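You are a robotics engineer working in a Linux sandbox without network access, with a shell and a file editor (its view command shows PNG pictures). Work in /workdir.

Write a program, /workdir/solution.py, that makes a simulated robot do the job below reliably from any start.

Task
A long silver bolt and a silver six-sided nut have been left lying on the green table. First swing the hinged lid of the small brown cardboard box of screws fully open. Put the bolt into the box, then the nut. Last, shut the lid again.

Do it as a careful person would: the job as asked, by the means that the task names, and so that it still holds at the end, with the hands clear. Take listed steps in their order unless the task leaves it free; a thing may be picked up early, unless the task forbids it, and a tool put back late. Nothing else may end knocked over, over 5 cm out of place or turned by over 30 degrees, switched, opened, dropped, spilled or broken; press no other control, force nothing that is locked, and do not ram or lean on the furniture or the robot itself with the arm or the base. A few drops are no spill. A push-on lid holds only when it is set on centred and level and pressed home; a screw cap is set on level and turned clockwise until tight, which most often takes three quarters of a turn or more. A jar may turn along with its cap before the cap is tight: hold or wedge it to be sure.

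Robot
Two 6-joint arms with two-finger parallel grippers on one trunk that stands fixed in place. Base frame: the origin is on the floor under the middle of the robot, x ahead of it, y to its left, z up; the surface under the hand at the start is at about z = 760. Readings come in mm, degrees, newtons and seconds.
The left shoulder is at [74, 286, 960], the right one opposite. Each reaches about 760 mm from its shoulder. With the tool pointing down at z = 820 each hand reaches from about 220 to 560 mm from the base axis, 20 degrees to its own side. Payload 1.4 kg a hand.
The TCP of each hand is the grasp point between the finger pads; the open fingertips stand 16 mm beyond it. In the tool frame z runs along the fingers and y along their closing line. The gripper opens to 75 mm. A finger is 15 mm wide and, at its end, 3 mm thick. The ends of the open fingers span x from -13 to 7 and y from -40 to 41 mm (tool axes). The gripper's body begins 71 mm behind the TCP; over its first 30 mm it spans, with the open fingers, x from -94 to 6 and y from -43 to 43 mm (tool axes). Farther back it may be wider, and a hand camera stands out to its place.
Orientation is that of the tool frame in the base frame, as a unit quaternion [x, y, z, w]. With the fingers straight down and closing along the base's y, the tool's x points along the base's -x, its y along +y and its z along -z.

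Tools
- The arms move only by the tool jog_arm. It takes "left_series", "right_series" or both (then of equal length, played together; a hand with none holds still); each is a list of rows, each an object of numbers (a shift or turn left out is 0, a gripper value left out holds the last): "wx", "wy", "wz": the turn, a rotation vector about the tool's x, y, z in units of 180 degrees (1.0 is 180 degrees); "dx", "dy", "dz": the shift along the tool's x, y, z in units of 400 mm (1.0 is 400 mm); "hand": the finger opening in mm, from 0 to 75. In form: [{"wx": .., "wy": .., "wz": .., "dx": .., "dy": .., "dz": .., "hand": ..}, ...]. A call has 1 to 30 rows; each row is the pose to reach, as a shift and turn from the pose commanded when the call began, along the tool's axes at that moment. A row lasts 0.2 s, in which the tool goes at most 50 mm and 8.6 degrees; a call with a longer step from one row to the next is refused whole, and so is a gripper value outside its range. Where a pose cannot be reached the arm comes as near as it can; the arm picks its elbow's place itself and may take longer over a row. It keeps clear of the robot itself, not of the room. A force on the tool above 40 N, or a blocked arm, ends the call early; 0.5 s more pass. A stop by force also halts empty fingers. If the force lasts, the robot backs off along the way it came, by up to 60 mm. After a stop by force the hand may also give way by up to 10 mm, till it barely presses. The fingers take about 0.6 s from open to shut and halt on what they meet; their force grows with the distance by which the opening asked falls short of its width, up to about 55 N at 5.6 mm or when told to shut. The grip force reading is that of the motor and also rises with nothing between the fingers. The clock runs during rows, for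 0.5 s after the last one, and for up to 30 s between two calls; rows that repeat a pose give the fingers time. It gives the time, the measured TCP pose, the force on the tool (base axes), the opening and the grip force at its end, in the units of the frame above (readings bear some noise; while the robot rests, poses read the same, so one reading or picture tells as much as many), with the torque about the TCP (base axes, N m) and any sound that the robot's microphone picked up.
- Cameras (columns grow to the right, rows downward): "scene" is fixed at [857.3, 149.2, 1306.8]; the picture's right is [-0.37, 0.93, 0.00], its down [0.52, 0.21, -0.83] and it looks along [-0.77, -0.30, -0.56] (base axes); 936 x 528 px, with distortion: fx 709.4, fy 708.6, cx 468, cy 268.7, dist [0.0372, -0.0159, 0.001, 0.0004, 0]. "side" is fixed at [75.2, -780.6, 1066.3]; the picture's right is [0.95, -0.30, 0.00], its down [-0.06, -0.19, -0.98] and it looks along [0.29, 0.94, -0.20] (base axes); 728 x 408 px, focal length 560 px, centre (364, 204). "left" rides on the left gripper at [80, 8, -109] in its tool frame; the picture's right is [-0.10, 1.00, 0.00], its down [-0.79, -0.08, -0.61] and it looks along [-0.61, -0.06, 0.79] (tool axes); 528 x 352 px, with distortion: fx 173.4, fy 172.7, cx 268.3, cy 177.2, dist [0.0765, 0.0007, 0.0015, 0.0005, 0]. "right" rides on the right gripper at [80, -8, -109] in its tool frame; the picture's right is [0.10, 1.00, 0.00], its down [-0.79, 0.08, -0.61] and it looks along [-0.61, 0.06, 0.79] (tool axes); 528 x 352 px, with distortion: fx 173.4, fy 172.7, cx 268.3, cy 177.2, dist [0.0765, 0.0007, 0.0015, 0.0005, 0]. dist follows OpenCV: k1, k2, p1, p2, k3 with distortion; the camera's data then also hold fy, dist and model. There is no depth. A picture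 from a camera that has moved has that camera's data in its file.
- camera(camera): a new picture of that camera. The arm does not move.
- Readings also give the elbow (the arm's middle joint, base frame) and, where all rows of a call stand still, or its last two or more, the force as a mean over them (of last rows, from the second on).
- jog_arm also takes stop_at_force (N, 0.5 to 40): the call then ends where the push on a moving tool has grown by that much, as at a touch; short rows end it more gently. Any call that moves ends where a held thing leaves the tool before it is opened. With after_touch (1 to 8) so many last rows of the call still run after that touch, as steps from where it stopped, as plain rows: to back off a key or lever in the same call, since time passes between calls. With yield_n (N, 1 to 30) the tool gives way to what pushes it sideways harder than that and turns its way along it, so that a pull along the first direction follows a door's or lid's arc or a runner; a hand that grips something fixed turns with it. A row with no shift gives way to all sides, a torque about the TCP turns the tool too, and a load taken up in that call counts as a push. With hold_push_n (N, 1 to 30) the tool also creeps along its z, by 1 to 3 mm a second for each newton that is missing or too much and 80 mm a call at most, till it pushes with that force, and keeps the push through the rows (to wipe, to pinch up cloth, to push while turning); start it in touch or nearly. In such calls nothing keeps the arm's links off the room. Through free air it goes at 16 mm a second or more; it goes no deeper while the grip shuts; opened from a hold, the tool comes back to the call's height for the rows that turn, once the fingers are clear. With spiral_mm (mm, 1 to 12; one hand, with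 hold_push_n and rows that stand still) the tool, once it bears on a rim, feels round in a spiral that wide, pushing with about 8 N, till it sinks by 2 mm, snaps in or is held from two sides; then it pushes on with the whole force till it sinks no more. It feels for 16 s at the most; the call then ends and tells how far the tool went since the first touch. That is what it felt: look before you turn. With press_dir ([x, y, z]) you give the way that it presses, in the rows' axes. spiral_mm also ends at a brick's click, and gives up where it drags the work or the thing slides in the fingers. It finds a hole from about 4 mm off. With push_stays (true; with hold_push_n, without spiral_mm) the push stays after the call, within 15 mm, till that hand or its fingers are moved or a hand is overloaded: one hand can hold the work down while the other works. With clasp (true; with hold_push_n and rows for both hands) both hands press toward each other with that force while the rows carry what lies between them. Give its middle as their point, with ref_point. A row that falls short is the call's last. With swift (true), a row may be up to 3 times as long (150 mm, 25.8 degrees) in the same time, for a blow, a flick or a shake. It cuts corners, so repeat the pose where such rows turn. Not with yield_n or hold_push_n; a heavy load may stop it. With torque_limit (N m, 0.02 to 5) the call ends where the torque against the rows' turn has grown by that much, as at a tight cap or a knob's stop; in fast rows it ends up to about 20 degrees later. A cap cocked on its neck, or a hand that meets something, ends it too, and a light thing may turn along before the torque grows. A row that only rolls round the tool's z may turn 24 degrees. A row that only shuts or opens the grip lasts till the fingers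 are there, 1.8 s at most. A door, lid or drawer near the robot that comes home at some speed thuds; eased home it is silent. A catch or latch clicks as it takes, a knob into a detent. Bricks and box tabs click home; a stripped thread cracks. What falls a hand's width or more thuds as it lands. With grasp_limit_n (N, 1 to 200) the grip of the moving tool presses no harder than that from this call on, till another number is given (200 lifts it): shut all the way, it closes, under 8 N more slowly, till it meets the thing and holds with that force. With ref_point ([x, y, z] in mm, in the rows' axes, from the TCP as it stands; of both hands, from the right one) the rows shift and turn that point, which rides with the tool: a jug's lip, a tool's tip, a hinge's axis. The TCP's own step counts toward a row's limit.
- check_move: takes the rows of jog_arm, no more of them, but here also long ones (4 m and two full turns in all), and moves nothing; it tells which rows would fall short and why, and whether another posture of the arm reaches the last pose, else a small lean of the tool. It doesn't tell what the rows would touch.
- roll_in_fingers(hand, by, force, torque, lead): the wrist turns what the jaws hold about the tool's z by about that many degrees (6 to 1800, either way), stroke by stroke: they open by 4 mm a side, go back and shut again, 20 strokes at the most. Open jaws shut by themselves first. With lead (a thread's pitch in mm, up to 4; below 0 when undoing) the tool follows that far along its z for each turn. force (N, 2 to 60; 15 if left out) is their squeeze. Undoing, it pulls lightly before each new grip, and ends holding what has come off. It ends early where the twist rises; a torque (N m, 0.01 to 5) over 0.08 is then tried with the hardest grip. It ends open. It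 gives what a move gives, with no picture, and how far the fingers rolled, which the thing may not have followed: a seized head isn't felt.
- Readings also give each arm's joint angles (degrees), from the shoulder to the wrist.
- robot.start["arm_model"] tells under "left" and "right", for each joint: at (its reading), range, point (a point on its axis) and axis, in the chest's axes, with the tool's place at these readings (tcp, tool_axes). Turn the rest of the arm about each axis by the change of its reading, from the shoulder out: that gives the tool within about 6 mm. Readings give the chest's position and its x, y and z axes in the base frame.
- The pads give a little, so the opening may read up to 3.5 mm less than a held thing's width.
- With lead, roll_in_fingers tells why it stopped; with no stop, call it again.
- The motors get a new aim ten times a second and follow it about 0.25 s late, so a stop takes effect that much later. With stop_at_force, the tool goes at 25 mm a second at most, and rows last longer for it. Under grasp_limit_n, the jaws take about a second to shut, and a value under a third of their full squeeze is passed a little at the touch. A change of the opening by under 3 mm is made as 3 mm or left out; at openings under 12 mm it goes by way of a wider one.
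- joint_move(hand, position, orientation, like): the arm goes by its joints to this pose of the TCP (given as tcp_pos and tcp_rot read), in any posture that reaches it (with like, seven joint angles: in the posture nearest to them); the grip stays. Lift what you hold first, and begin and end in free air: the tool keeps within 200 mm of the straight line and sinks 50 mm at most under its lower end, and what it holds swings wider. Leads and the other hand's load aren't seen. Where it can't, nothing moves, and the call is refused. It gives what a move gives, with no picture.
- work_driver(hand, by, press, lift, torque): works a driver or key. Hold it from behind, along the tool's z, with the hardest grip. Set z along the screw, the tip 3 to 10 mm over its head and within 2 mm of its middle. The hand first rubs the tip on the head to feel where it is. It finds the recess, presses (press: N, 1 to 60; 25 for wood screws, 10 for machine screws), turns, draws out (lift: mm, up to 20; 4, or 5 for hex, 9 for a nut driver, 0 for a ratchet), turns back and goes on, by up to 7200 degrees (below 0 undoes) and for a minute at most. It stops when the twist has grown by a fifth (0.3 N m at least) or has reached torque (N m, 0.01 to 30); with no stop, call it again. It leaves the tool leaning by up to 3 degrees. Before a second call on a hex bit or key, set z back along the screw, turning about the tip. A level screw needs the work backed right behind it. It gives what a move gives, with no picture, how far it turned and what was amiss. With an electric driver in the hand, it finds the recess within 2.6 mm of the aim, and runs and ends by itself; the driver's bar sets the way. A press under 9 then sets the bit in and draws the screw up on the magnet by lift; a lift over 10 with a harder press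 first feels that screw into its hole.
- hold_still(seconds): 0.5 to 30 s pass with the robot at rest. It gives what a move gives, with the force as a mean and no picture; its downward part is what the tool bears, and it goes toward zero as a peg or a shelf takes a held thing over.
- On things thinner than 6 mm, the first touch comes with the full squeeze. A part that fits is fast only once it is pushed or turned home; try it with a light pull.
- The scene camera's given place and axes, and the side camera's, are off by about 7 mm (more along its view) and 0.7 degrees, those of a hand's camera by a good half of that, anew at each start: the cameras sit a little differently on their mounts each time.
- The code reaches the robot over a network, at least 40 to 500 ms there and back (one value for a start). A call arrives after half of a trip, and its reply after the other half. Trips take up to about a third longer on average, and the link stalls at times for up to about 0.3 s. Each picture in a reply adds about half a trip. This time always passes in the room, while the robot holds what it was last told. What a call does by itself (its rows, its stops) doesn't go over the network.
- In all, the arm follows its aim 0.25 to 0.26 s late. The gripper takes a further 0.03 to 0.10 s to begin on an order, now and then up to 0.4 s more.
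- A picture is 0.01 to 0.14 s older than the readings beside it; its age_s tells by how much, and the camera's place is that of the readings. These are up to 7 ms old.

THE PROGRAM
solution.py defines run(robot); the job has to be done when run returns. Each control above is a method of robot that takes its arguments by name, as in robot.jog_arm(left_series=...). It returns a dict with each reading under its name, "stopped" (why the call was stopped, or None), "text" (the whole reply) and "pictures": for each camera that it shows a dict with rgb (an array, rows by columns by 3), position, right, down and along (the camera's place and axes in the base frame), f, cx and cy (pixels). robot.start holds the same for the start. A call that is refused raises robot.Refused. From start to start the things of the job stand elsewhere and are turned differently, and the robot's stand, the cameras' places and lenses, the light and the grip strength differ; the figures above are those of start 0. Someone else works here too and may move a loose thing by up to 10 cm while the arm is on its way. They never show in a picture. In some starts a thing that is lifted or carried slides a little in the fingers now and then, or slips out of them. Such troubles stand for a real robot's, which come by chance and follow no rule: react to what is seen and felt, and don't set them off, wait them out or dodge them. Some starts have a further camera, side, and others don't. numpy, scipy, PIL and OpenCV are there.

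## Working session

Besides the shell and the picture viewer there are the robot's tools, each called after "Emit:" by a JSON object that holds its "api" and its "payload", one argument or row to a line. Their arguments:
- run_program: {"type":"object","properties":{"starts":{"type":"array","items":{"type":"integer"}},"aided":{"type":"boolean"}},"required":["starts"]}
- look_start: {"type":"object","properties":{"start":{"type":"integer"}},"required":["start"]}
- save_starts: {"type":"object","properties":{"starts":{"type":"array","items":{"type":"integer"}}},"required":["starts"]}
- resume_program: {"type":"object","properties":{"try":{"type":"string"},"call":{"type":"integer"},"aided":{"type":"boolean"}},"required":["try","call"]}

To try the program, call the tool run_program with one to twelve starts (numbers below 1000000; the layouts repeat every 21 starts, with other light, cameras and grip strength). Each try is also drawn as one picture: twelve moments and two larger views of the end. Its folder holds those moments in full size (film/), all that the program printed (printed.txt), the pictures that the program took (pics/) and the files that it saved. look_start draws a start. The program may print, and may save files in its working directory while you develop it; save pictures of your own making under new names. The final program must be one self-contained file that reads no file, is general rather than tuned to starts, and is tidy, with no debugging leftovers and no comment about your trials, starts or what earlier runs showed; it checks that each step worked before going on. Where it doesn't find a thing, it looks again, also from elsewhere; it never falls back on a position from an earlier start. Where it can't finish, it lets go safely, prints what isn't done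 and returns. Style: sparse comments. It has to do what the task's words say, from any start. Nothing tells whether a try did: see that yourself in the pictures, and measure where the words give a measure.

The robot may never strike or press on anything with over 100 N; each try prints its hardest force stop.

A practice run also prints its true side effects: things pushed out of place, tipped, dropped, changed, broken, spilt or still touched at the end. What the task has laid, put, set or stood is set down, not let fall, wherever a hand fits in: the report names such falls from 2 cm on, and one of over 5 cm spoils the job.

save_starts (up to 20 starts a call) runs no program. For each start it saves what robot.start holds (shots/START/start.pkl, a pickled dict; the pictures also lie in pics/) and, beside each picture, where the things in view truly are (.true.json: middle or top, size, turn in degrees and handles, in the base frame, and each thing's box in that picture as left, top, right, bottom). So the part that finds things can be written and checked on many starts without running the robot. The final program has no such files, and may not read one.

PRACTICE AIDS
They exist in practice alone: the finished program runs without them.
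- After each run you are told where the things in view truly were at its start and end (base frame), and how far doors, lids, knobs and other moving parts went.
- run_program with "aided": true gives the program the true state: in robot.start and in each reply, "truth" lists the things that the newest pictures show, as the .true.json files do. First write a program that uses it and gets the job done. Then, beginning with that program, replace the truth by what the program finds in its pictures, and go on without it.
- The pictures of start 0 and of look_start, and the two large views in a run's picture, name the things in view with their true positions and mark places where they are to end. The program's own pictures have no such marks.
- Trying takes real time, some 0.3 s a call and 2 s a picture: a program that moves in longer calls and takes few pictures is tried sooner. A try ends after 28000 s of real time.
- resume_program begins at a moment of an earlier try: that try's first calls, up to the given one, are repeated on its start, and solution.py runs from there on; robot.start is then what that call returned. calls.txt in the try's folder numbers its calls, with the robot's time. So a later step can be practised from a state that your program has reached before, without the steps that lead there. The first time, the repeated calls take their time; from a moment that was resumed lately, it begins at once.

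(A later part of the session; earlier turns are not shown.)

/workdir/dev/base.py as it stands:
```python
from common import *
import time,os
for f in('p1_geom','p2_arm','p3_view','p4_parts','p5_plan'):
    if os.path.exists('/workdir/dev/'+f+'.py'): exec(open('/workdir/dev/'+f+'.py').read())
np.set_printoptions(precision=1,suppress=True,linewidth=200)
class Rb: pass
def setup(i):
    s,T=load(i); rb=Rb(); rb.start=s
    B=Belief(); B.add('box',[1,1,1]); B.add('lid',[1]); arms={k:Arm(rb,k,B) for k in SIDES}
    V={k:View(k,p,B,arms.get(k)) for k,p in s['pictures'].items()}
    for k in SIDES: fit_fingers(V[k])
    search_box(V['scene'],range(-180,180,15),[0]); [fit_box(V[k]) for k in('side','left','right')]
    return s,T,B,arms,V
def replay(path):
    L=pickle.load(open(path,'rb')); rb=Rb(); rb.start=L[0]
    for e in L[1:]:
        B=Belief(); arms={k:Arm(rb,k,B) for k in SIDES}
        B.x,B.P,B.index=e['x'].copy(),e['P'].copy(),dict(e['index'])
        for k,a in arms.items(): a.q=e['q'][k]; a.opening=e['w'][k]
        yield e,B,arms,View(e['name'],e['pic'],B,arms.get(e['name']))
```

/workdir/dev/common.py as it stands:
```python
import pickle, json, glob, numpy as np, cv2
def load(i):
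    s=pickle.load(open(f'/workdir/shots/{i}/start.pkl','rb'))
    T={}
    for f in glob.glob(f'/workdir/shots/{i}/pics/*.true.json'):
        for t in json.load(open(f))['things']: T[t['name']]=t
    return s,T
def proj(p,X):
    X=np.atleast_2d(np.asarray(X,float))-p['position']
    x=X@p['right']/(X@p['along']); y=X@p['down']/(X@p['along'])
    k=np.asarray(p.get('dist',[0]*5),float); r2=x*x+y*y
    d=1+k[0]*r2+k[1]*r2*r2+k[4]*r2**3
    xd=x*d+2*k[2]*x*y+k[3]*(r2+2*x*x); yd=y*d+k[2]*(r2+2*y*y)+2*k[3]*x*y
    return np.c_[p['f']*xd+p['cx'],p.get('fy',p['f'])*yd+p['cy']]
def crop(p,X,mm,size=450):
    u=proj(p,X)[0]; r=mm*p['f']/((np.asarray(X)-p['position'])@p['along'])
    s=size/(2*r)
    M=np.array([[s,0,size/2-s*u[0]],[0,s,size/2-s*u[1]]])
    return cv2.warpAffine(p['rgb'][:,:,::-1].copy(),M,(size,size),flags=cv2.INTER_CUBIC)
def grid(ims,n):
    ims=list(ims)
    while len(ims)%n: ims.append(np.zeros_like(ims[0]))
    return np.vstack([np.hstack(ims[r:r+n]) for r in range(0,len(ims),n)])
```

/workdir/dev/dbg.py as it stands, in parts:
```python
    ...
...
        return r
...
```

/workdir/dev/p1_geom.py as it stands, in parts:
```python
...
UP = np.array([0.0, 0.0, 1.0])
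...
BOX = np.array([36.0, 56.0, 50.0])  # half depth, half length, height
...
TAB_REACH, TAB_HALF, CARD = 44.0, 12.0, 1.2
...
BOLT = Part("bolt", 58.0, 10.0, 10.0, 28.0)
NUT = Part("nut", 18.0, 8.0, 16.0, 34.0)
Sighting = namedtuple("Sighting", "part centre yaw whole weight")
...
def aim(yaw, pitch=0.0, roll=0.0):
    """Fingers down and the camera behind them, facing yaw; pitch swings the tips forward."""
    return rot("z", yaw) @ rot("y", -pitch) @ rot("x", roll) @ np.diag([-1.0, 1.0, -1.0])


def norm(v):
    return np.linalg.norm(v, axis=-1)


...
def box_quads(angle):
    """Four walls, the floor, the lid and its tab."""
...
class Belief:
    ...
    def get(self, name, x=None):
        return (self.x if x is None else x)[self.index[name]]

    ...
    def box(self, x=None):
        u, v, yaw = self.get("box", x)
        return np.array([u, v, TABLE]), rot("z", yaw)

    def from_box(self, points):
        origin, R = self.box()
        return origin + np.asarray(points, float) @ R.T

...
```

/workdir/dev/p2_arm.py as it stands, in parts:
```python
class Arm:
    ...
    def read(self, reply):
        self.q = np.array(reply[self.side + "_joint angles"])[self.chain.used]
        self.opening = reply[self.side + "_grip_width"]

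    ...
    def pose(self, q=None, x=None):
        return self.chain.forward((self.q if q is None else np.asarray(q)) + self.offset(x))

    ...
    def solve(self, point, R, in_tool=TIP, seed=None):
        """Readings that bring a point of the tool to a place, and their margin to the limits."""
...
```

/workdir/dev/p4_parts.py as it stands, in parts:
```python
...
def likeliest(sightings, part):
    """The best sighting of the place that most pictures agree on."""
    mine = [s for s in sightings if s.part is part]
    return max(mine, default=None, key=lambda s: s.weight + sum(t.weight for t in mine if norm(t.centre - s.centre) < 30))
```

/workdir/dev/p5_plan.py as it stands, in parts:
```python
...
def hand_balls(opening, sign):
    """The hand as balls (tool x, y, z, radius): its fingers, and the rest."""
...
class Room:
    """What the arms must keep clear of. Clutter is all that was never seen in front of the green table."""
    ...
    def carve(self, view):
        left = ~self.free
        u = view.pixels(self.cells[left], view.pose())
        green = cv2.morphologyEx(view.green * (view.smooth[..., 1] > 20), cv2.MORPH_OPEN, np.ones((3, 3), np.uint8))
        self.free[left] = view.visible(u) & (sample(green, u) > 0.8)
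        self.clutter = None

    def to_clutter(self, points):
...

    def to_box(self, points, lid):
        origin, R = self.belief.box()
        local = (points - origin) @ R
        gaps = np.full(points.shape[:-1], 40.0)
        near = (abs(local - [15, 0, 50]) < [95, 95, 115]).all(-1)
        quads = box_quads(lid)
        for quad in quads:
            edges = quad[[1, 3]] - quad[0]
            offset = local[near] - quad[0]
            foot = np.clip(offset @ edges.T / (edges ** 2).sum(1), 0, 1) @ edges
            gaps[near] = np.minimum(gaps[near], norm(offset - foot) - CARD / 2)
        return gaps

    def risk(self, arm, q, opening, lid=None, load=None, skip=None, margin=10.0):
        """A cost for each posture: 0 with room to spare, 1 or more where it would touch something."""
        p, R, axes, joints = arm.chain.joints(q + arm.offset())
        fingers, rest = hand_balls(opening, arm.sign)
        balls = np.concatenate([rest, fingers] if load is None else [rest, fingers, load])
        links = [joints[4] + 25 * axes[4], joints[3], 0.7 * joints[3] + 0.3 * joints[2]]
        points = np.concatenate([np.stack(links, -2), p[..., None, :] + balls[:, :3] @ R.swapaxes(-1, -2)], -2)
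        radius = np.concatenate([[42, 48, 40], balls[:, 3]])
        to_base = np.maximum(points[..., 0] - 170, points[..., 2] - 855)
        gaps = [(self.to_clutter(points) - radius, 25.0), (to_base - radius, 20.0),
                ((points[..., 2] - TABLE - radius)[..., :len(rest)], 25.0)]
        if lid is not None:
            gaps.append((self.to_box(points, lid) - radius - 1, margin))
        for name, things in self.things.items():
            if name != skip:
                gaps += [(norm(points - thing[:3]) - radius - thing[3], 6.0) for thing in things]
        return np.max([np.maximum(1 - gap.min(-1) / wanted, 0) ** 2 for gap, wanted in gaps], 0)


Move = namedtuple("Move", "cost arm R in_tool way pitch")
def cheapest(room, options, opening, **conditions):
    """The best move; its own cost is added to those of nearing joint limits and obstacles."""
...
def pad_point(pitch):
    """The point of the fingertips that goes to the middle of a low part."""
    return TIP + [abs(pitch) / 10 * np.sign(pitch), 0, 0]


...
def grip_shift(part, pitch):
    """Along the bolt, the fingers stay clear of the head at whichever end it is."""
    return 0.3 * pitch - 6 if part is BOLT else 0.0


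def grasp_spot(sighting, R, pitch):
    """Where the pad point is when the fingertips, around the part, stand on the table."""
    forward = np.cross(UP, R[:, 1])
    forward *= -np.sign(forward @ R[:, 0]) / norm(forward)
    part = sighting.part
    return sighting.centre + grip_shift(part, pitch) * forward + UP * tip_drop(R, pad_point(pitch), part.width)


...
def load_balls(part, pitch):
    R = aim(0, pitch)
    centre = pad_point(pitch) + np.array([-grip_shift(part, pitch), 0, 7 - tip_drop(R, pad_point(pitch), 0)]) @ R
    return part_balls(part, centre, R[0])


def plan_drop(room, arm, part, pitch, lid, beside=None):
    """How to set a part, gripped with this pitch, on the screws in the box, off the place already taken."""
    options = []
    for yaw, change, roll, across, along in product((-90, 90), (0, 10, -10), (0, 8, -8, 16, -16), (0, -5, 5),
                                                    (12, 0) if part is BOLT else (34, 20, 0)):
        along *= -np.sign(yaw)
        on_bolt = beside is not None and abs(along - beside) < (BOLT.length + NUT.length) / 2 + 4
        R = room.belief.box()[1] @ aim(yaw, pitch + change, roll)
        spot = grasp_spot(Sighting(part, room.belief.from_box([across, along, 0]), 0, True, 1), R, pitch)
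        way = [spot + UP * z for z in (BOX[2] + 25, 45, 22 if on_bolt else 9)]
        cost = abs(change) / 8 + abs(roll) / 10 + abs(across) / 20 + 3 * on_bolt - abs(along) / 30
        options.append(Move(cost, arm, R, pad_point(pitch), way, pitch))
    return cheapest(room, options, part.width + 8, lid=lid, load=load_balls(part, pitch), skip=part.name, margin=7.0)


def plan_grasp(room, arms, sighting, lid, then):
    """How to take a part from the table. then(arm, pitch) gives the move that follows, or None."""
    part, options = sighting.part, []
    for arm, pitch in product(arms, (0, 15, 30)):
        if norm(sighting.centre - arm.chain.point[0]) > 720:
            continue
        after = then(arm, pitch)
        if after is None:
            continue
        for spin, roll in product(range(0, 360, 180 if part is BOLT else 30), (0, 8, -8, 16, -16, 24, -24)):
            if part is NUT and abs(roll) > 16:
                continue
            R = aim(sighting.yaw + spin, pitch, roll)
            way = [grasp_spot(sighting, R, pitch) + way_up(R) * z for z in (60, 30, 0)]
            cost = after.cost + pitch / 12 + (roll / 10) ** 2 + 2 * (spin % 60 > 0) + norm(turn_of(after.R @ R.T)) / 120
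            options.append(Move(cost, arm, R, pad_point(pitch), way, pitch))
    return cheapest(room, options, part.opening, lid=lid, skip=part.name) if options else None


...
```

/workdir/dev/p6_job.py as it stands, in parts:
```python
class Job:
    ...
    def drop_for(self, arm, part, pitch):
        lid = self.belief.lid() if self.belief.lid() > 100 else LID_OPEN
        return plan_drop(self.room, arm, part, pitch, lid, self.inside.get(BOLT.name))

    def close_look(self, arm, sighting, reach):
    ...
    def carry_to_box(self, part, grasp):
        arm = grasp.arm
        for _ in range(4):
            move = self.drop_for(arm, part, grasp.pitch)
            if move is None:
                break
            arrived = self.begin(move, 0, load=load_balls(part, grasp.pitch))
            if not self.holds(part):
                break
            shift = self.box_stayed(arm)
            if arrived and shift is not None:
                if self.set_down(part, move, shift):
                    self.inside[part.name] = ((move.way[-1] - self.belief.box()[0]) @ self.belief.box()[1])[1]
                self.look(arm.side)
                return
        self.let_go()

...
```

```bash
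    def work(self):
        for name in SIDES:
            self.view(name, self.robot.start["pictures"][name])
        self.survey()
        self.clear_the_way()
        for step in (self.open_lid, lambda: self.put_in(BOLT), lambda: self.put_in(NUT), self.shut_lid):
            step()
            self.todo.pop(0)


def run(robot):
    job = Job(robot)
    try:
        job.work()
        print("Done: the bolt and the nut are in the box, and its lid is shut.")
    except (Stuck, robot.Refused) as trouble:
        print(f"Not done: {', '.join(job.todo)} ({trouble}).")
        job.let_go()
E
cat > dbg.py <<'E'


import pickle, time, functools
np.set_printoptions(precision=1, suppress=True, linewidth=200)
LOG, TRACE, STATE = [], open('trace.txt', 'w'), dict(depth=0, truth={}, t=0.0, calls=0)
def note(*a): print('%5.1f #%d ' % (STATE['t'], STATE['calls']) + '  ' * STATE['depth'] + ' '.join(str(x) for x in a), file=TRACE, flush=True)
def brief(x):
    if isinstance(x, Move):
        f = np.degrees(np.arctan2(-x.R[1, 0], -x.R[0, 0]))
        return 'Move(%.1f %s yaw %.0f pitch %s roll %.0f end %s)' % (x.cost, x.arm.side, f, x.pitch, np.degrees(np.arcsin(x.R[2, 1])), np.array(x.way[-1]))
    if isinstance(x, Sighting): return '%s%s yaw %.0f%s' % (x.part.name, x.centre[:2], x.yaw, '' if x.whole else ' cut')
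    if isinstance(x, Part): return x.name
    if isinstance(x, Arm): return x.side
    if isinstance(x, View): return x.name
    if isinstance(x, (list, tuple)) and len(x) < 8: return '[' + ','.join(brief(y) for y in x) + ']'
    if isinstance(x, (float, np.floating)): return '%.2f' % x
    if isinstance(x, np.ndarray) and x.size > 6 or callable(x) or isinstance(x, (list, Room)): return '.'
    return str(x)
def traced(owner, name, enter=False, extra=None):
    f = getattr(owner, name) if owner else globals()[name]
    def g(*a, **k):
        args = ' '.join(brief(x) for x in a[bool(owner):])
        if enter: note('>', name, args); STATE['depth'] += 1
        t = time.process_time()
        try: r = f(*a, **k)
        finally: STATE['depth'] -= enter
        note('<' if enter else '-', name, '' if enter else args, '=', brief(r), extra(*a, **k) if extra else '', '(%.1fs)' % (time.process_time() - t) if time.process_time() - t > 1.5 and not enter else '')
        return r
    setattr(owner, name, g) if owner else globals().__setitem__(name, g)
def boxstate(j, *a, **k):
    T = STATE['truth']
    return 'box %s lid %.1f' % (j.belief.get('box'), j.belief.lid()) + (' true %s %s' % (T.get('box of screws', {}).get('centre'), T.get('screw box lid', {}).get('now')) if T else '')
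for n in ('survey', 'lift_lid', 'lower_lid', 'pick', 'carry_to_box', 'shift_part', 'let_go', 'set_down'): traced(Job, n, True)
for n in ('close_look', 'locate', 'grasp_for_box', 'grasp_for_shift', 'travel'): traced(Job, n)
traced(Job, 'look', extra=boxstate)
traced(Job, 'take_stock', extra=lambda j, v: ' '.join(brief(s) for s in j.sightings))
traced(Arm, 'go', extra=lambda arm, p, R, in_tool=TIP, **k: 'err %s w %.1f' % (arm.point(in_tool) - p, arm.opening))
traced(Arm, 'set_grip', extra=lambda arm, *a, **k: 'w %.1f' % arm.opening)
for n in ('plan_opening', 'plan_shutting', 'find_box'): traced(None, n)
class Spy:
    def __init__(self, robot): self.robot, self.start, self.Refused = robot, robot.start, robot.Refused
    def __getattr__(self, name):
        def f(**k):
            r = getattr(self.robot, name)(**k)
            STATE['calls'] += 1; STATE['t'] = r.get('t', STATE['t'])
            for t in r.get('truth', []):
                if 'centre' in t: STATE['truth'][t['name']] = t
            if r.get('stopped'): note('STOPPED', r['stopped'])
            if 'sound' in r.get('text', '').lower() or 'heard' in r.get('text', '').lower(): note('SOUND', [l for l in r['text'].split('\n') if 'sound' in l.lower() or 'heard' in l.lower()])
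            return r
        return f
_view = Job.view
def view(self, name, picture=None):
    picture = picture or self.robot.camera(camera=name)['pictures'][name]
    v = _view(self, name, picture); B = self.belief
    LOG.append(dict(tag=STATE['calls'], name=name, pic=picture, x=B.x.copy(), P=B.P.copy(), index=dict(B.index), q={k: a.q for k, a in self.arms.items()}, w={k: a.opening for k, a in self.arms.items()}, truth=dict(STATE['truth'])))
    return v
Job.view = view
_run = run
def run(robot):
    try: _run(Spy(robot))
    finally: pickle.dump([robot.start] + LOG, open('log.pkl', 'wb'))
E
cat > build.sh <<'E'
#!/bin/bash
cd /workdir/dev
if [ "$1" = final ]; then cat p1_geom.py p2_arm.py p3_view.py p4_parts.py p5_plan.py p6_job.py > ../solution.py
else cat p1_geom.py p2_arm.py p3_view.py p4_parts.py p5_plan.py p6_job.py dbg.py > ../solution.py; fi
python -m py_compile ../solution.py
E
chmod +x build.sh; ./build.sh
sed -i "s/search_box(V\['scene'\],\[0\]);/search_box(V['scene'],range(-180,180,15),[0]);/" base.py
cat > t7.py <<'E'
from base import *
import sys
for i in map(int,sys.argv[1:]) if sys.argv[1:] else range(21):
    s,T,B,arms,V=setup(i); room=Room(B); t=time.time()
    for v in V.values(): room.carve(v)
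    S=[x for v in V.values() for x in find_parts(v)]
    off=B.get('box')[:2]-T['box of screws']['centre'][:2]
    d=lambda m: m and '%.1f %s y%.0f p%s r%.0f'%(m.cost,m.arm.side[0],np.degrees(np.arctan2(-m.R[1,0],-m.R[0,0])),m.pitch,np.degrees(np.arcsin(m.R[2,1])))
    out=[]
    for part in(BOLT,NUT):
        x=likeliest(S,part); tt=T['spare '+part.name]
        if x is None: out.append('none'); continue
        room.things[part.name]=lying(x)
    for part in(BOLT,NUT):
        x=likeliest(S,part); tt=T['spare '+part.name]
        if x is None: continue
        then=lambda a,p: plan_drop(room,a,part,p,115,None if part is BOLT else 18)
        m=plan_grasp(room,arms.values(),x,115,then)
        out.append('%s %s %.0f n%d | %s > %s'%(part.name,x.centre[:2]-off-tt['centre'][:2],wrap(x.yaw-tt['yaw'],180 if part is BOLT else 60),sum(y.part is part for y in S),d(m),m and d(then(m.arm,m.pitch))))
    print(i,*out,'| open',d(plan_opening(room,arms.values(),0)),'| shut',d(plan_shutting(room,arms.values(),115)),'%.1fs'%(time.time()-t),flush=True)
E
timeout 550 python t7.py
```

```text
0 bolt [ 0.8 -1.6] -5 n5 | None > None nut [1.  1.6] -2 n4 | None > None | open 3.4 r y90 p0 r-65 | shut 6.1 r y90 p45 r0 3.8s
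1 bolt [-1.6 -3.5] -1 n4 | None > None nut [ 0.4 -0. ] -1 n4 | None > None | open -0.5 l y-90 p0 r55 | shut 1.2 l y-90 p15 r0 3.6s
2 bolt [0.5 2.4] 7 n4 | None > None nut [-1.3  1. ] -0 n4 | None > None | open 3.4 l y-91 p0 r65 | shut 6.8 l y-91 p0 r18 3.0s
3 bolt [-1.6 -0.6] -2 n4 | None > None nut [0.1 1.1] 0 n4 | None > None | open 0.8 r y90 p0 r-65 | shut 2.9 r y90 p0 r-18 3.4s
4 bolt [-2.1 -0.3] 1 n4 | None > None nut [1.2 0.7] 0 n4 | None > None | open 1.7 l y-90 p0 r65 | shut 3.6 r y90 p0 r-18 3.6s
5 bolt [ 1.5 -0.2] 4 n5 | None > None nut [0.6 1.1] -2 n4 | None > None | open 1.3 l y-90 p0 r65 | shut 6.2 l y-90 p0 r18 3.6s
6 bolt [-0.3  2.1] -3 n2 | None > None nut [-0.4  0. ] 1 n3 | None > None | open -0.0 r y90 p0 r-55 | shut 3.8 r y90 p0 r-18 2.4s
7 bolt [ 0.2 -1.2] -3 n5 | None > None nut [1.  0.5] 1 n4 | None > None | open -0.6 r y90 p0 r-55 | shut 4.9 r y107 p45 r-18 3.1s
8 bolt [ 0.2 -1.2] -4 n5 | None > None nut [ 0.6 -1.2] 2 n4 | None > None | open 1.6 l y-90 p0 r65 | shut 4.6 l y-90 p0 r18 3.1s
9 bolt [-1.3 -1.8] 4 n2 | None > None nut [0.4 1.1] -0 n4 | None > None | open 1.3 l y-90 p0 r65 | shut 2.7 l y-90 p0 r18 3.0s
10 bolt [-0.9 -1.2] 5 n4 | None > None nut [1.  0.8] 2 n4 | None > None | open 1.3 l y-90 p0 r65 | shut 3.4 r y90 p0 r-18 2.9s
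11 bolt [-4.5 -3.8] -3 n4 | None > None nut [1.2 0.2] 1 n3 | None > None | open 1.8 r y90 p0 r-65 | shut 4.5 l y-90 p45 r0 2.4s
12 bolt [-0.7 -1.6] 4 n2 | None > None nut [-0.1  2.2] 2 n2 | None > None | open -0.5 r y90 p0 r-55 | shut 4.7 l y-107 p45 r18 3.1s
13 bolt [-1.3 -0.6] 6 n4 | None > None nut [-0.6  0.3] -0 n4 | None > None | open 2.0 l y-90 p0 r65 | shut 4.9 l y-90 p0 r18 2.8s
14 bolt [-1.9 -0.3] 2 n4 | None > None nut [0.9 0.7] 1 n4 | None > None | open 0.4 l y-90 p0 r55 | shut 2.3 l y-90 p0 r18 2.8s
15 bolt [ 0.  -2.5] 7 n5 | None > None nut [1.7 0.3] -0 n4 | None > None | open 1.1 r y90 p0 r-65 | shut 4.0 r y90 p0 r-18 2.8s
16 bolt [ 1.9 -0.1] 4 n4 | None > None nut [0.7 0.8] -0 n4 | None > None | open -0.5 r y90 p0 r-55 | shut 2.2 r y90 p45 r0 2.5s
17 bolt [0.2 0.5] 4 n3 | None > None nut [0.2 1.5] -5 n4 | None > None | open 2.3 r y90 p0 r-65 | shut 5.3 r y90 p0 r-18 2.3s
18 bolt [ 0.9 -0.6] -2 n3 | None > None nut [1.3 0.4] -3 n2 | None > None | open 4.4 l y-90 p0 r65 | shut 7.4 l y-90 p0 r18 3.1s
19 bolt [-0.  -2.3] -3 n3 | None > None nut [ 0.7 -0.6] 1 n4 | None > None | open 4.8 r y90 p0 r-65 | shut 7.9 r y90 p0 r-18 3.2s
20 bolt [ 0.2 -0.6] 5 n3 | None > None nut [3.9 0.4] 1 n3 | None > None | open 2.9 r y91 p0 r-65 | shut 6.1 r y91 p0 r-18 3.1s
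```

```bash
cd /workdir/dev; cat > t8.py <<'E'
from base import *
ims=[]
for i in (0,2,4,6,11,18):
    s,T,B,arms,V=setup(i); room=Room(B)
    for v in V.values(): room.carve(v)
    room.to_clutter(np.zeros((1,3)))
    h=((room.clutter<0)*np.arange(1,41)).max(-1)*8
    im=cv2.applyColorMap((h).clip(0,255).astype(np.uint8),cv2.COLORMAP_JET); im[h==0]=0; im[room.free[:,:,0]&(h==0)]=(40,70,40)
    for n in('box of screws','spare nut','spare bolt','thickness gauge','small steel-top scale'):
        if n in T: c=((np.array(T[n]['centre'])-room.CORNER)/8).round().astype(int); im[c[0],c[1]]=255
    ims.append(cv2.resize(im[::-1,::-1],None,fx=4,fy=4,interpolation=0))
cv2.imwrite('/tmp/a.png',grid(ims,3))
E
python t8.py
```

```text
(no output)
```

View /tmp/a.png

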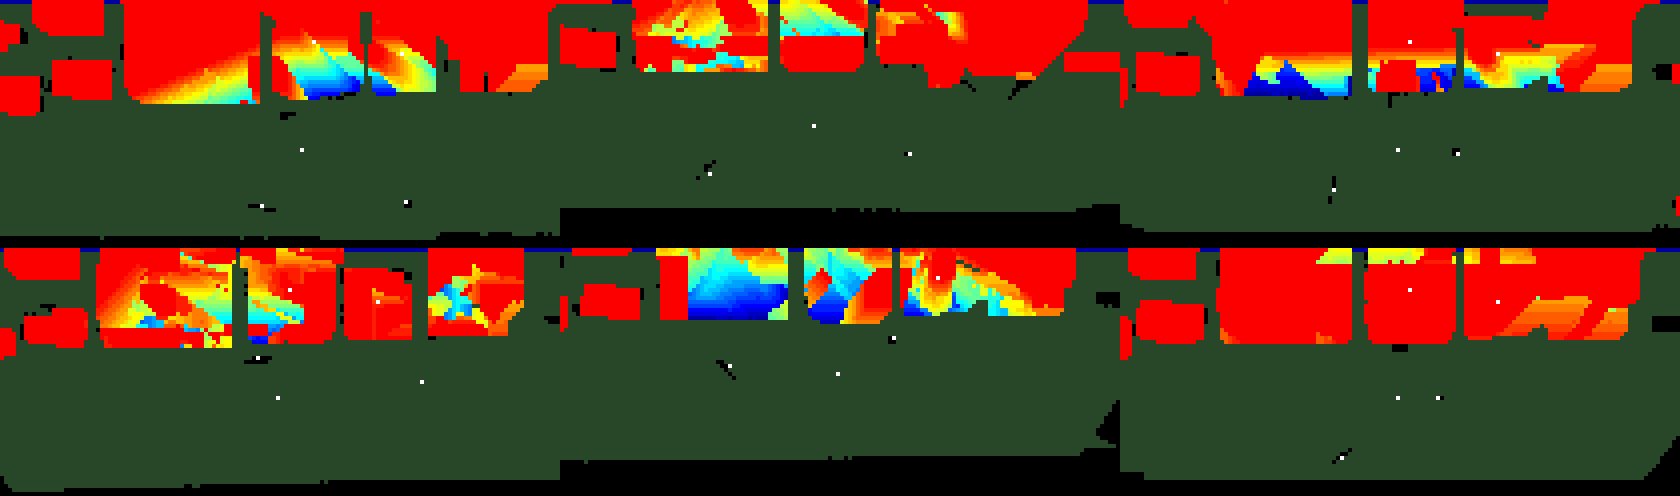

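```bash
cd /workdir/dev; python - <<'E'
from base import *
s,T,B,arms,V=setup(4); room=Room(B)
for v in V.values(): room.carve(v)
arm=arms['left']; R=aim(-90); q,m=arm.solve(B.from_box([0,18,9]),R); print(q,m)
print(room.risk(arm,q,18,lid=115),room.risk(arm,q,18))
p,R=arm.pose(q); f,r=hand_balls(18,1); print(len(f),len(r))
for b in(f,r,load_balls(BOLT,0)):
    P=p+b[:,:3]@R.T; g=room.to_box(P,115)-b[:,3]; print(g.min(),P[g.argmin()]-B.box()[0],b[g.argmin()])
print(plan_drop(room,arm,BOLT,0,115))
E
```

```text
[ 41.8  60.5  58.   61.1  90.4 -49.1] 26.94585816692178
3.61 0.0
664 212
7.899930820817099 [-10.2  22.5  10. ] [  6.  -10.1  15.    1.5]
6.948494075325638 [41.1 19.7 91.8] [  3.2  41.2 -66.8   6.6]
5.399938899256449 [-0.1 32.  16. ] [15.5  0.   9.  10. ]
None
```

```bash
cd /workdir/dev; python - <<'E'
s=open('p5_plan.py').read()
a=s.index('    def to_box'); b=s.index('    def risk')
s=s[:a]+'''    def to_box(self, points, radius, lid):
        origin, R = self.belief.box()
        local, quads = (points - origin) @ R, box_quads(lid)
        gaps = np.maximum(quads.min((0, 1)) - local, local - quads.max((0, 1))).max(-1)
        near = gaps < radius + 30
        gaps[near] = np.inf
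        for quad in quads:
            edges, offset = quad[[1, 3]] - quad[0], local[near] - quad[0]
            foot = np.clip(offset @ edges.T / (edges ** 2).sum(1), 0, 1) @ edges
            gaps[near] = np.minimum(gaps[near], norm(offset - foot))
        return gaps - radius - CARD

'''+s[b:]
s=s.replace("(self.to_box(points, lid) - radius - 1, margin)","(self.to_box(points, radius, lid), margin)")
s=s.replace("(self.to_clutter(points) - radius, 25.0)","(self.to_clutter(points) - radius, 18.0)")
open('p5_plan.py','w').write(s)
E
timeout 550 python t7.py
```

```text
0 bolt [ 0.8 -1.6] -5 n5 | 0.7 r y73 p0 r0 > 0.6 r y90 p0 r0 nut [1.  1.6] -2 n4 | -0.1 r y92 p0 r0 > -0.1 r y90 p0 r0 | open 1.8 r y90 p0 r-65 | shut 4.7 r y90 p45 r0 1.4s
1 bolt [-1.6 -3.5] -1 n4 | 4.3 l y-124 p0 r16 > 0.6 l y-90 p0 r0 nut [ 0.4 -0. ] -1 n4 | 0.3 r y85 p0 r0 > 0.2 r y90 p0 r-8 | open -0.5 l y-90 p0 r55 | shut 0.8 l y-90 p15 r0 1.3s
2 bolt [0.5 2.4] 7 n4 | 1.2 l y-33 p0 r0 > 0.7 l y-91 p0 r0 nut [-1.3  1. ] -0 n4 | 1.4 r y110 p0 r0 > 1.2 r y89 p0 r-8 | open 1.8 l y-91 p0 r65 | shut 5.3 l y-91 p0 r18 1.3s
3 bolt [-1.6 -0.6] -2 n4 | 1.5 l y-19 p0 r0 > 0.9 l y-90 p0 r8 nut [0.1 1.1] 0 n4 | -0.0 r y107 p0 r0 > -0.1 r y90 p0 r0 | open 0.7 r y90 p0 r-65 | shut 2.2 r y90 p0 r-18 1.3s
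4 bolt [-2.1 -0.3] 1 n4 | 1.2 l y-11 p0 r0 > 0.6 l y-90 p0 r0 nut [1.2 0.7] 0 n4 | 0.9 r y-39 p0 r0 > -0.1 r y90 p0 r0 | open 1.2 l y-90 p0 r65 | shut 2.4 r y90 p0 r-18 1.3s
5 bolt [ 1.5 -0.2] 4 n5 | 3.7 l y-49 p15 r0 > 0.6 l y-90 p15 r0 nut [0.6 1.1] -2 n4 | 0.4 r y63 p0 r0 > 0.2 r y90 p0 r-8 | open 0.7 l y-90 p0 r65 | shut 4.6 l y-90 p0 r18 1.3s
6 bolt [-0.3  2.1] -3 n2 | None > None nut [-0.4  0. ] 1 n3 | -0.1 r y80 p0 r0 > -0.1 r y90 p0 r0 | open -0.0 r y90 p0 r-55 | shut 2.5 r y90 p0 r-18 1.0s
7 bolt [ 0.2 -1.2] -3 n5 | 0.9 r y58 p0 r0 > 0.6 r y90 p0 r0 nut [1.  0.5] 1 n4 | 0.0 r y67 p0 r0 > -0.1 r y90 p0 r0 | open -0.6 r y90 p0 r-55 | shut 4.0 r y90 p0 r-18 1.3s
8 bolt [ 0.2 -1.2] -4 n5 | 6.8 l y-123 p0 r24 > 0.6 l y-90 p0 r0 nut [ 0.6 -1.2] 2 n4 | 0.0 r y88 p0 r0 > 0.0 r y90 p0 r0 | open 0.8 l y-90 p0 r65 | shut 3.1 l y-90 p0 r18 1.3s
9 bolt [-1.3 -1.8] 4 n2 | 4.1 l y25 p0 r-16 > 0.6 l y-90 p0 r0 nut [0.4 1.1] -0 n4 | -0.1 r y79 p0 r0 > -0.1 r y90 p0 r0 | open 1.1 l y-90 p0 r55 | shut 2.2 l y-90 p0 r18 1.4s
10 bolt [-0.9 -1.2] 5 n4 | 1.3 l y-4 p0 r0 > 0.6 l y-90 p0 r0 nut [1.  0.8] 2 n4 | -0.1 r y87 p0 r0 > -0.1 r y90 p0 r0 | open 0.6 r y90 p0 r-55 | shut 2.3 r y90 p0 r-18 1.4s
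11 bolt [-4.5 -3.8] -3 n4 | 2.0 l y38 p0 r0 > 0.9 l y-90 p0 r8 nut [1.2 0.2] 1 n3 | 4.4 r y-90 p0 r16 > 0.2 r y90 p0 r-8 | open 0.9 r y90 p0 r-55 | shut 4.3 l y-90 p45 r0 1.4s
12 bolt [-0.7 -1.6] 4 n2 | 3.2 l y-149 p0 r0 > 0.6 l y-90 p0 r0 nut [-0.1  2.2] 2 n2 | 4.1 r y-79 p0 r8 > -0.1 r y90 p0 r0 | open -0.5 r y90 p0 r-55 | shut 3.2 r y90 p0 r-18 1.4s
13 bolt [-1.3 -0.6] 6 n4 | 2.4 l y-18 p15 r0 > 0.6 l y-90 p15 r0 nut [-0.6  0.3] -0 n4 | 2.8 r y92 p0 r-8 > 0.2 r y90 p0 r-8 | open 0.9 l y-90 p0 r65 | shut 3.3 l y-90 p0 r18 1.4s
14 bolt [-1.9 -0.3] 2 n4 | 2.1 l y10 p0 r-8 > 0.6 l y-90 p0 r0 nut [0.9 0.7] 1 n4 | 0.2 r y127 p0 r0 > -0.1 r y90 p0 r0 | open -0.0 r y90 p0 r-55 | shut 2.2 l y-90 p0 r18 1.3s
15 bolt [ 0.  -2.5] 7 n5 | 1.0 r y44 p0 r0 > 0.6 r y90 p0 r0 nut [1.7 0.3] -0 n4 | -0.0 r y73 p0 r0 > -0.1 r y90 p0 r0 | open 0.7 r y90 p0 r-65 | shut 2.6 r y90 p0 r-18 1.4s
16 bolt [ 1.9 -0.1] 4 n4 | 1.5 r y118 p0 r-8 > 0.6 r y90 p0 r0 nut [0.7 0.8] -0 n4 | -0.1 r y88 p0 r0 > -0.1 r y90 p0 r0 | open -0.5 r y90 p0 r-55 | shut 2.0 r y93 p15 r-10 1.4s
17 bolt [0.2 0.5] 4 n3 | 1.4 r y1 p0 r0 > 0.6 r y90 p0 r0 nut [0.2 1.5] -5 n4 | 0.1 r y64 p0 r0 > -0.1 r y90 p0 r0 | open 1.0 r y90 p0 r-65 | shut 3.7 r y90 p0 r-18 1.1s
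18 bolt [ 0.9 -0.6] -2 n3 | 0.8 r y120 p0 r0 > 0.6 r y90 p0 r0 nut [1.3 0.4] -3 n2 | 1.8 r y-70 p0 r8 > -0.1 r y90 p0 r0 | open 2.8 l y-90 p0 r65 | shut 5.9 l y-90 p0 r18 1.5s
19 bolt [-0.  -2.3] -3 n3 | 1.3 l y-6 p0 r0 > 0.6 l y-90 p0 r0 nut [ 0.7 -0.6] 1 n4 | 1.1 r y-58 p0 r0 > -0.1 r y90 p0 r0 | open 3.2 r y90 p0 r-65 | shut 6.5 r y90 p0 r-18 1.4s
20 bolt [ 0.2 -0.6] 5 n3 | 1.7 r y147 p0 r-8 > 0.6 r y91 p0 r0 nut [3.9 0.4] 1 n3 | -0.1 r y87 p0 r0 > -0.1 r y91 p0 r0 | open 1.4 r y91 p0 r-65 | shut 4.4 r y91 p0 r-18 1.3s
```

```bash
cd /workdir/dev; python - <<'E'
s=open('p5_plan.py').read()
a=s.index('def plan_drop'); b=s.index('def plan_grasp')
s=s[:a]+'''def plan_drop(room, arm, part, pitch, lid, other):
    """How to set a part, gripped with this pitch, on the screws. other: the other part's place along the box."""
    options = []
    places = (12, 0, -12) if part is BOLT else (34, 20, 0, -20, -34)
    for yaw, change, roll, across, along in product((-90, 90), (0, 10, -10), (0, 8, -8, 16, -16), (0, -5, 5), places):
        apart = abs(along - other) > (BOLT.length + NUT.length) / 2 + 4
        R = room.belief.box()[1] @ aim(yaw, pitch + change, roll)
        spot = grasp_spot(Sighting(part, room.belief.from_box([across, along, 0]), 0, True, 1), R, pitch)
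        way = [spot + UP * z for z in (BOX[2] + 25, 45, 9 if apart or part is BOLT else 20)]
        cost = abs(change) / 10 + abs(roll) / 10 + abs(across) / 20 + 3 * (not apart) + (yaw * arm.sign > 0)
        options.append(Move(cost, arm, R, pad_point(pitch), way, pitch))
    return cheapest(room, options, part.width + 8, lid=lid, load=load_balls(part, pitch), skip=part.name, margin=7.0)


'''+s[b:]
open('p5_plan.py','w').write(s)
s=open('p6_job.py').read()
s=s.replace('''        return plan_drop(self.room, arm, part, pitch, lid, self.inside.get(BOLT.name))
''','''        nut = likeliest(self.sightings, NUT)
        other = 34 if nut and nut.centre[1] > self.belief.get("box")[1] else -34
        return plan_drop(self.room, arm, part, pitch, lid, self.inside.get(BOLT.name, other))
''')
s=s.replace('''                    self.inside[part.name] = ((move.way[-1] - self.belief.box()[0]) @ self.belief.box()[1])[1]
''','''                    origin, R = self.belief.box()
                    middle = move.way[-1] + shift + grip_shift(part, grasp.pitch) * move.R[:, 0]
                    self.inside[part.name] = (middle - origin) @ R[:, 1]
''')
open('p6_job.py','w').write(s)
E
./build.sh
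```

```text
(no output)
```

Emit:
{"api": "run_program", "payload": {
  "starts": [4],
  "aided": true
}}

```text
start 4: the program ran to its end; ended at 123 s after 98 calls; force stops 0; side effects: none; picture: runs/007_start4/film.png
truly, at the start (base frame, mm): screw box lid middle [429.0, 0.0, 811.0], turned to -0.0 degrees (shut 0.0, open 115.0); spare bolt middle [350.0, 129.0, 769.0], turned -12.0 degrees; spare nut middle [426.0, -118.0, 764.0], turned 21.0 degrees; box of screws middle [430.0, 0.0, 785.0], turned -90.0 degrees; gauge zero key middle [569.0, -200.0, 921.0], slid to -0.0 (shut 0.0, open 2.0); small steel-top scale tare button middle [564.0, -80.0, 779.0], slid to -0.0 (shut 0.0, open 2.0); orange gauge lifter middle [588.0, -175.0, 828.0], slid to -0.0 (shut 0.0, open 20.0); thickness gauge middle [625.0, -200.0, 855.0], turned -90.0 degrees; small steel-top scale middle [650.0, -25.0, 769.0], turned -90.0 degrees
truly, at the end (base frame, mm): screw box lid middle [429.0, 0.0, 811.0], turned to -0.0 degrees (shut 0.0, open 115.0); gauge zero key middle [569.0, -200.0, 921.0], slid to -0.0 (shut 0.0, open 2.0); orange gauge lifter middle [588.0, -175.0, 828.0], slid to -0.0 (shut 0.0, open 20.0); lot card middle [585.0, 460.0, 760.0], turned -97.0 degrees; thickness gauge middle [625.0, -200.0, 855.0], turned -90.0 degrees; box of screws middle [430.0, 0.0, 785.0], turned -90.0 degrees; insulating tape strip middle [552.0, 565.0, 763.0], turned -90.0 degrees; blue tester clamp middle [664.0, -411.0, 816.0], turned to 61.9 degrees (shut 0.0, open 62.0); small steel-top scale tare button middle [564.0, -80.0, 779.0], slid to -0.0 (shut 0.0, open 2.0); tester power switch middle [687.0, -328.0, 801.0], turned to 22.0 degrees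 (shut -22.0, open 22.0); tape liner plate middle [563.0, 588.0, 761.0], turned -90.0 degrees; insulating tape strip middle [552.0, 611.0, 763.0], turned -90.0 degrees
truly, parts that move: screw box lid turns from 0 (shut) to 115 (open) degrees: -0 at the start, -0 to 115.3 on the way, -0 at the end; gauge zero key slides from 0 (shut) to 2 (open) mm: -0 at the start, -0 to -0 on the way, -0 at the end; small steel-top scale tare button slides from 0 (shut) to 2 (open) mm: -0 at the start, -0 to -0 on the way, -0 at the end; orange gauge lifter slides from 0 (shut) to 20 (open) mm: -0 at the start, -0 to -0 on the way, -0 at the end; blue tester clamp turns from 0 (shut) to 62 (open) degrees: 61.9 at the start, 61.9 to 61.9 on the way, 61.9 at the end; tester power switch turns from -22 (shut) to 22 (open) degrees: 22 at the start, 22 to 22 on the way, 22 at the end
Done: the bolt and the nut are in the box, and its lid is shut.
```

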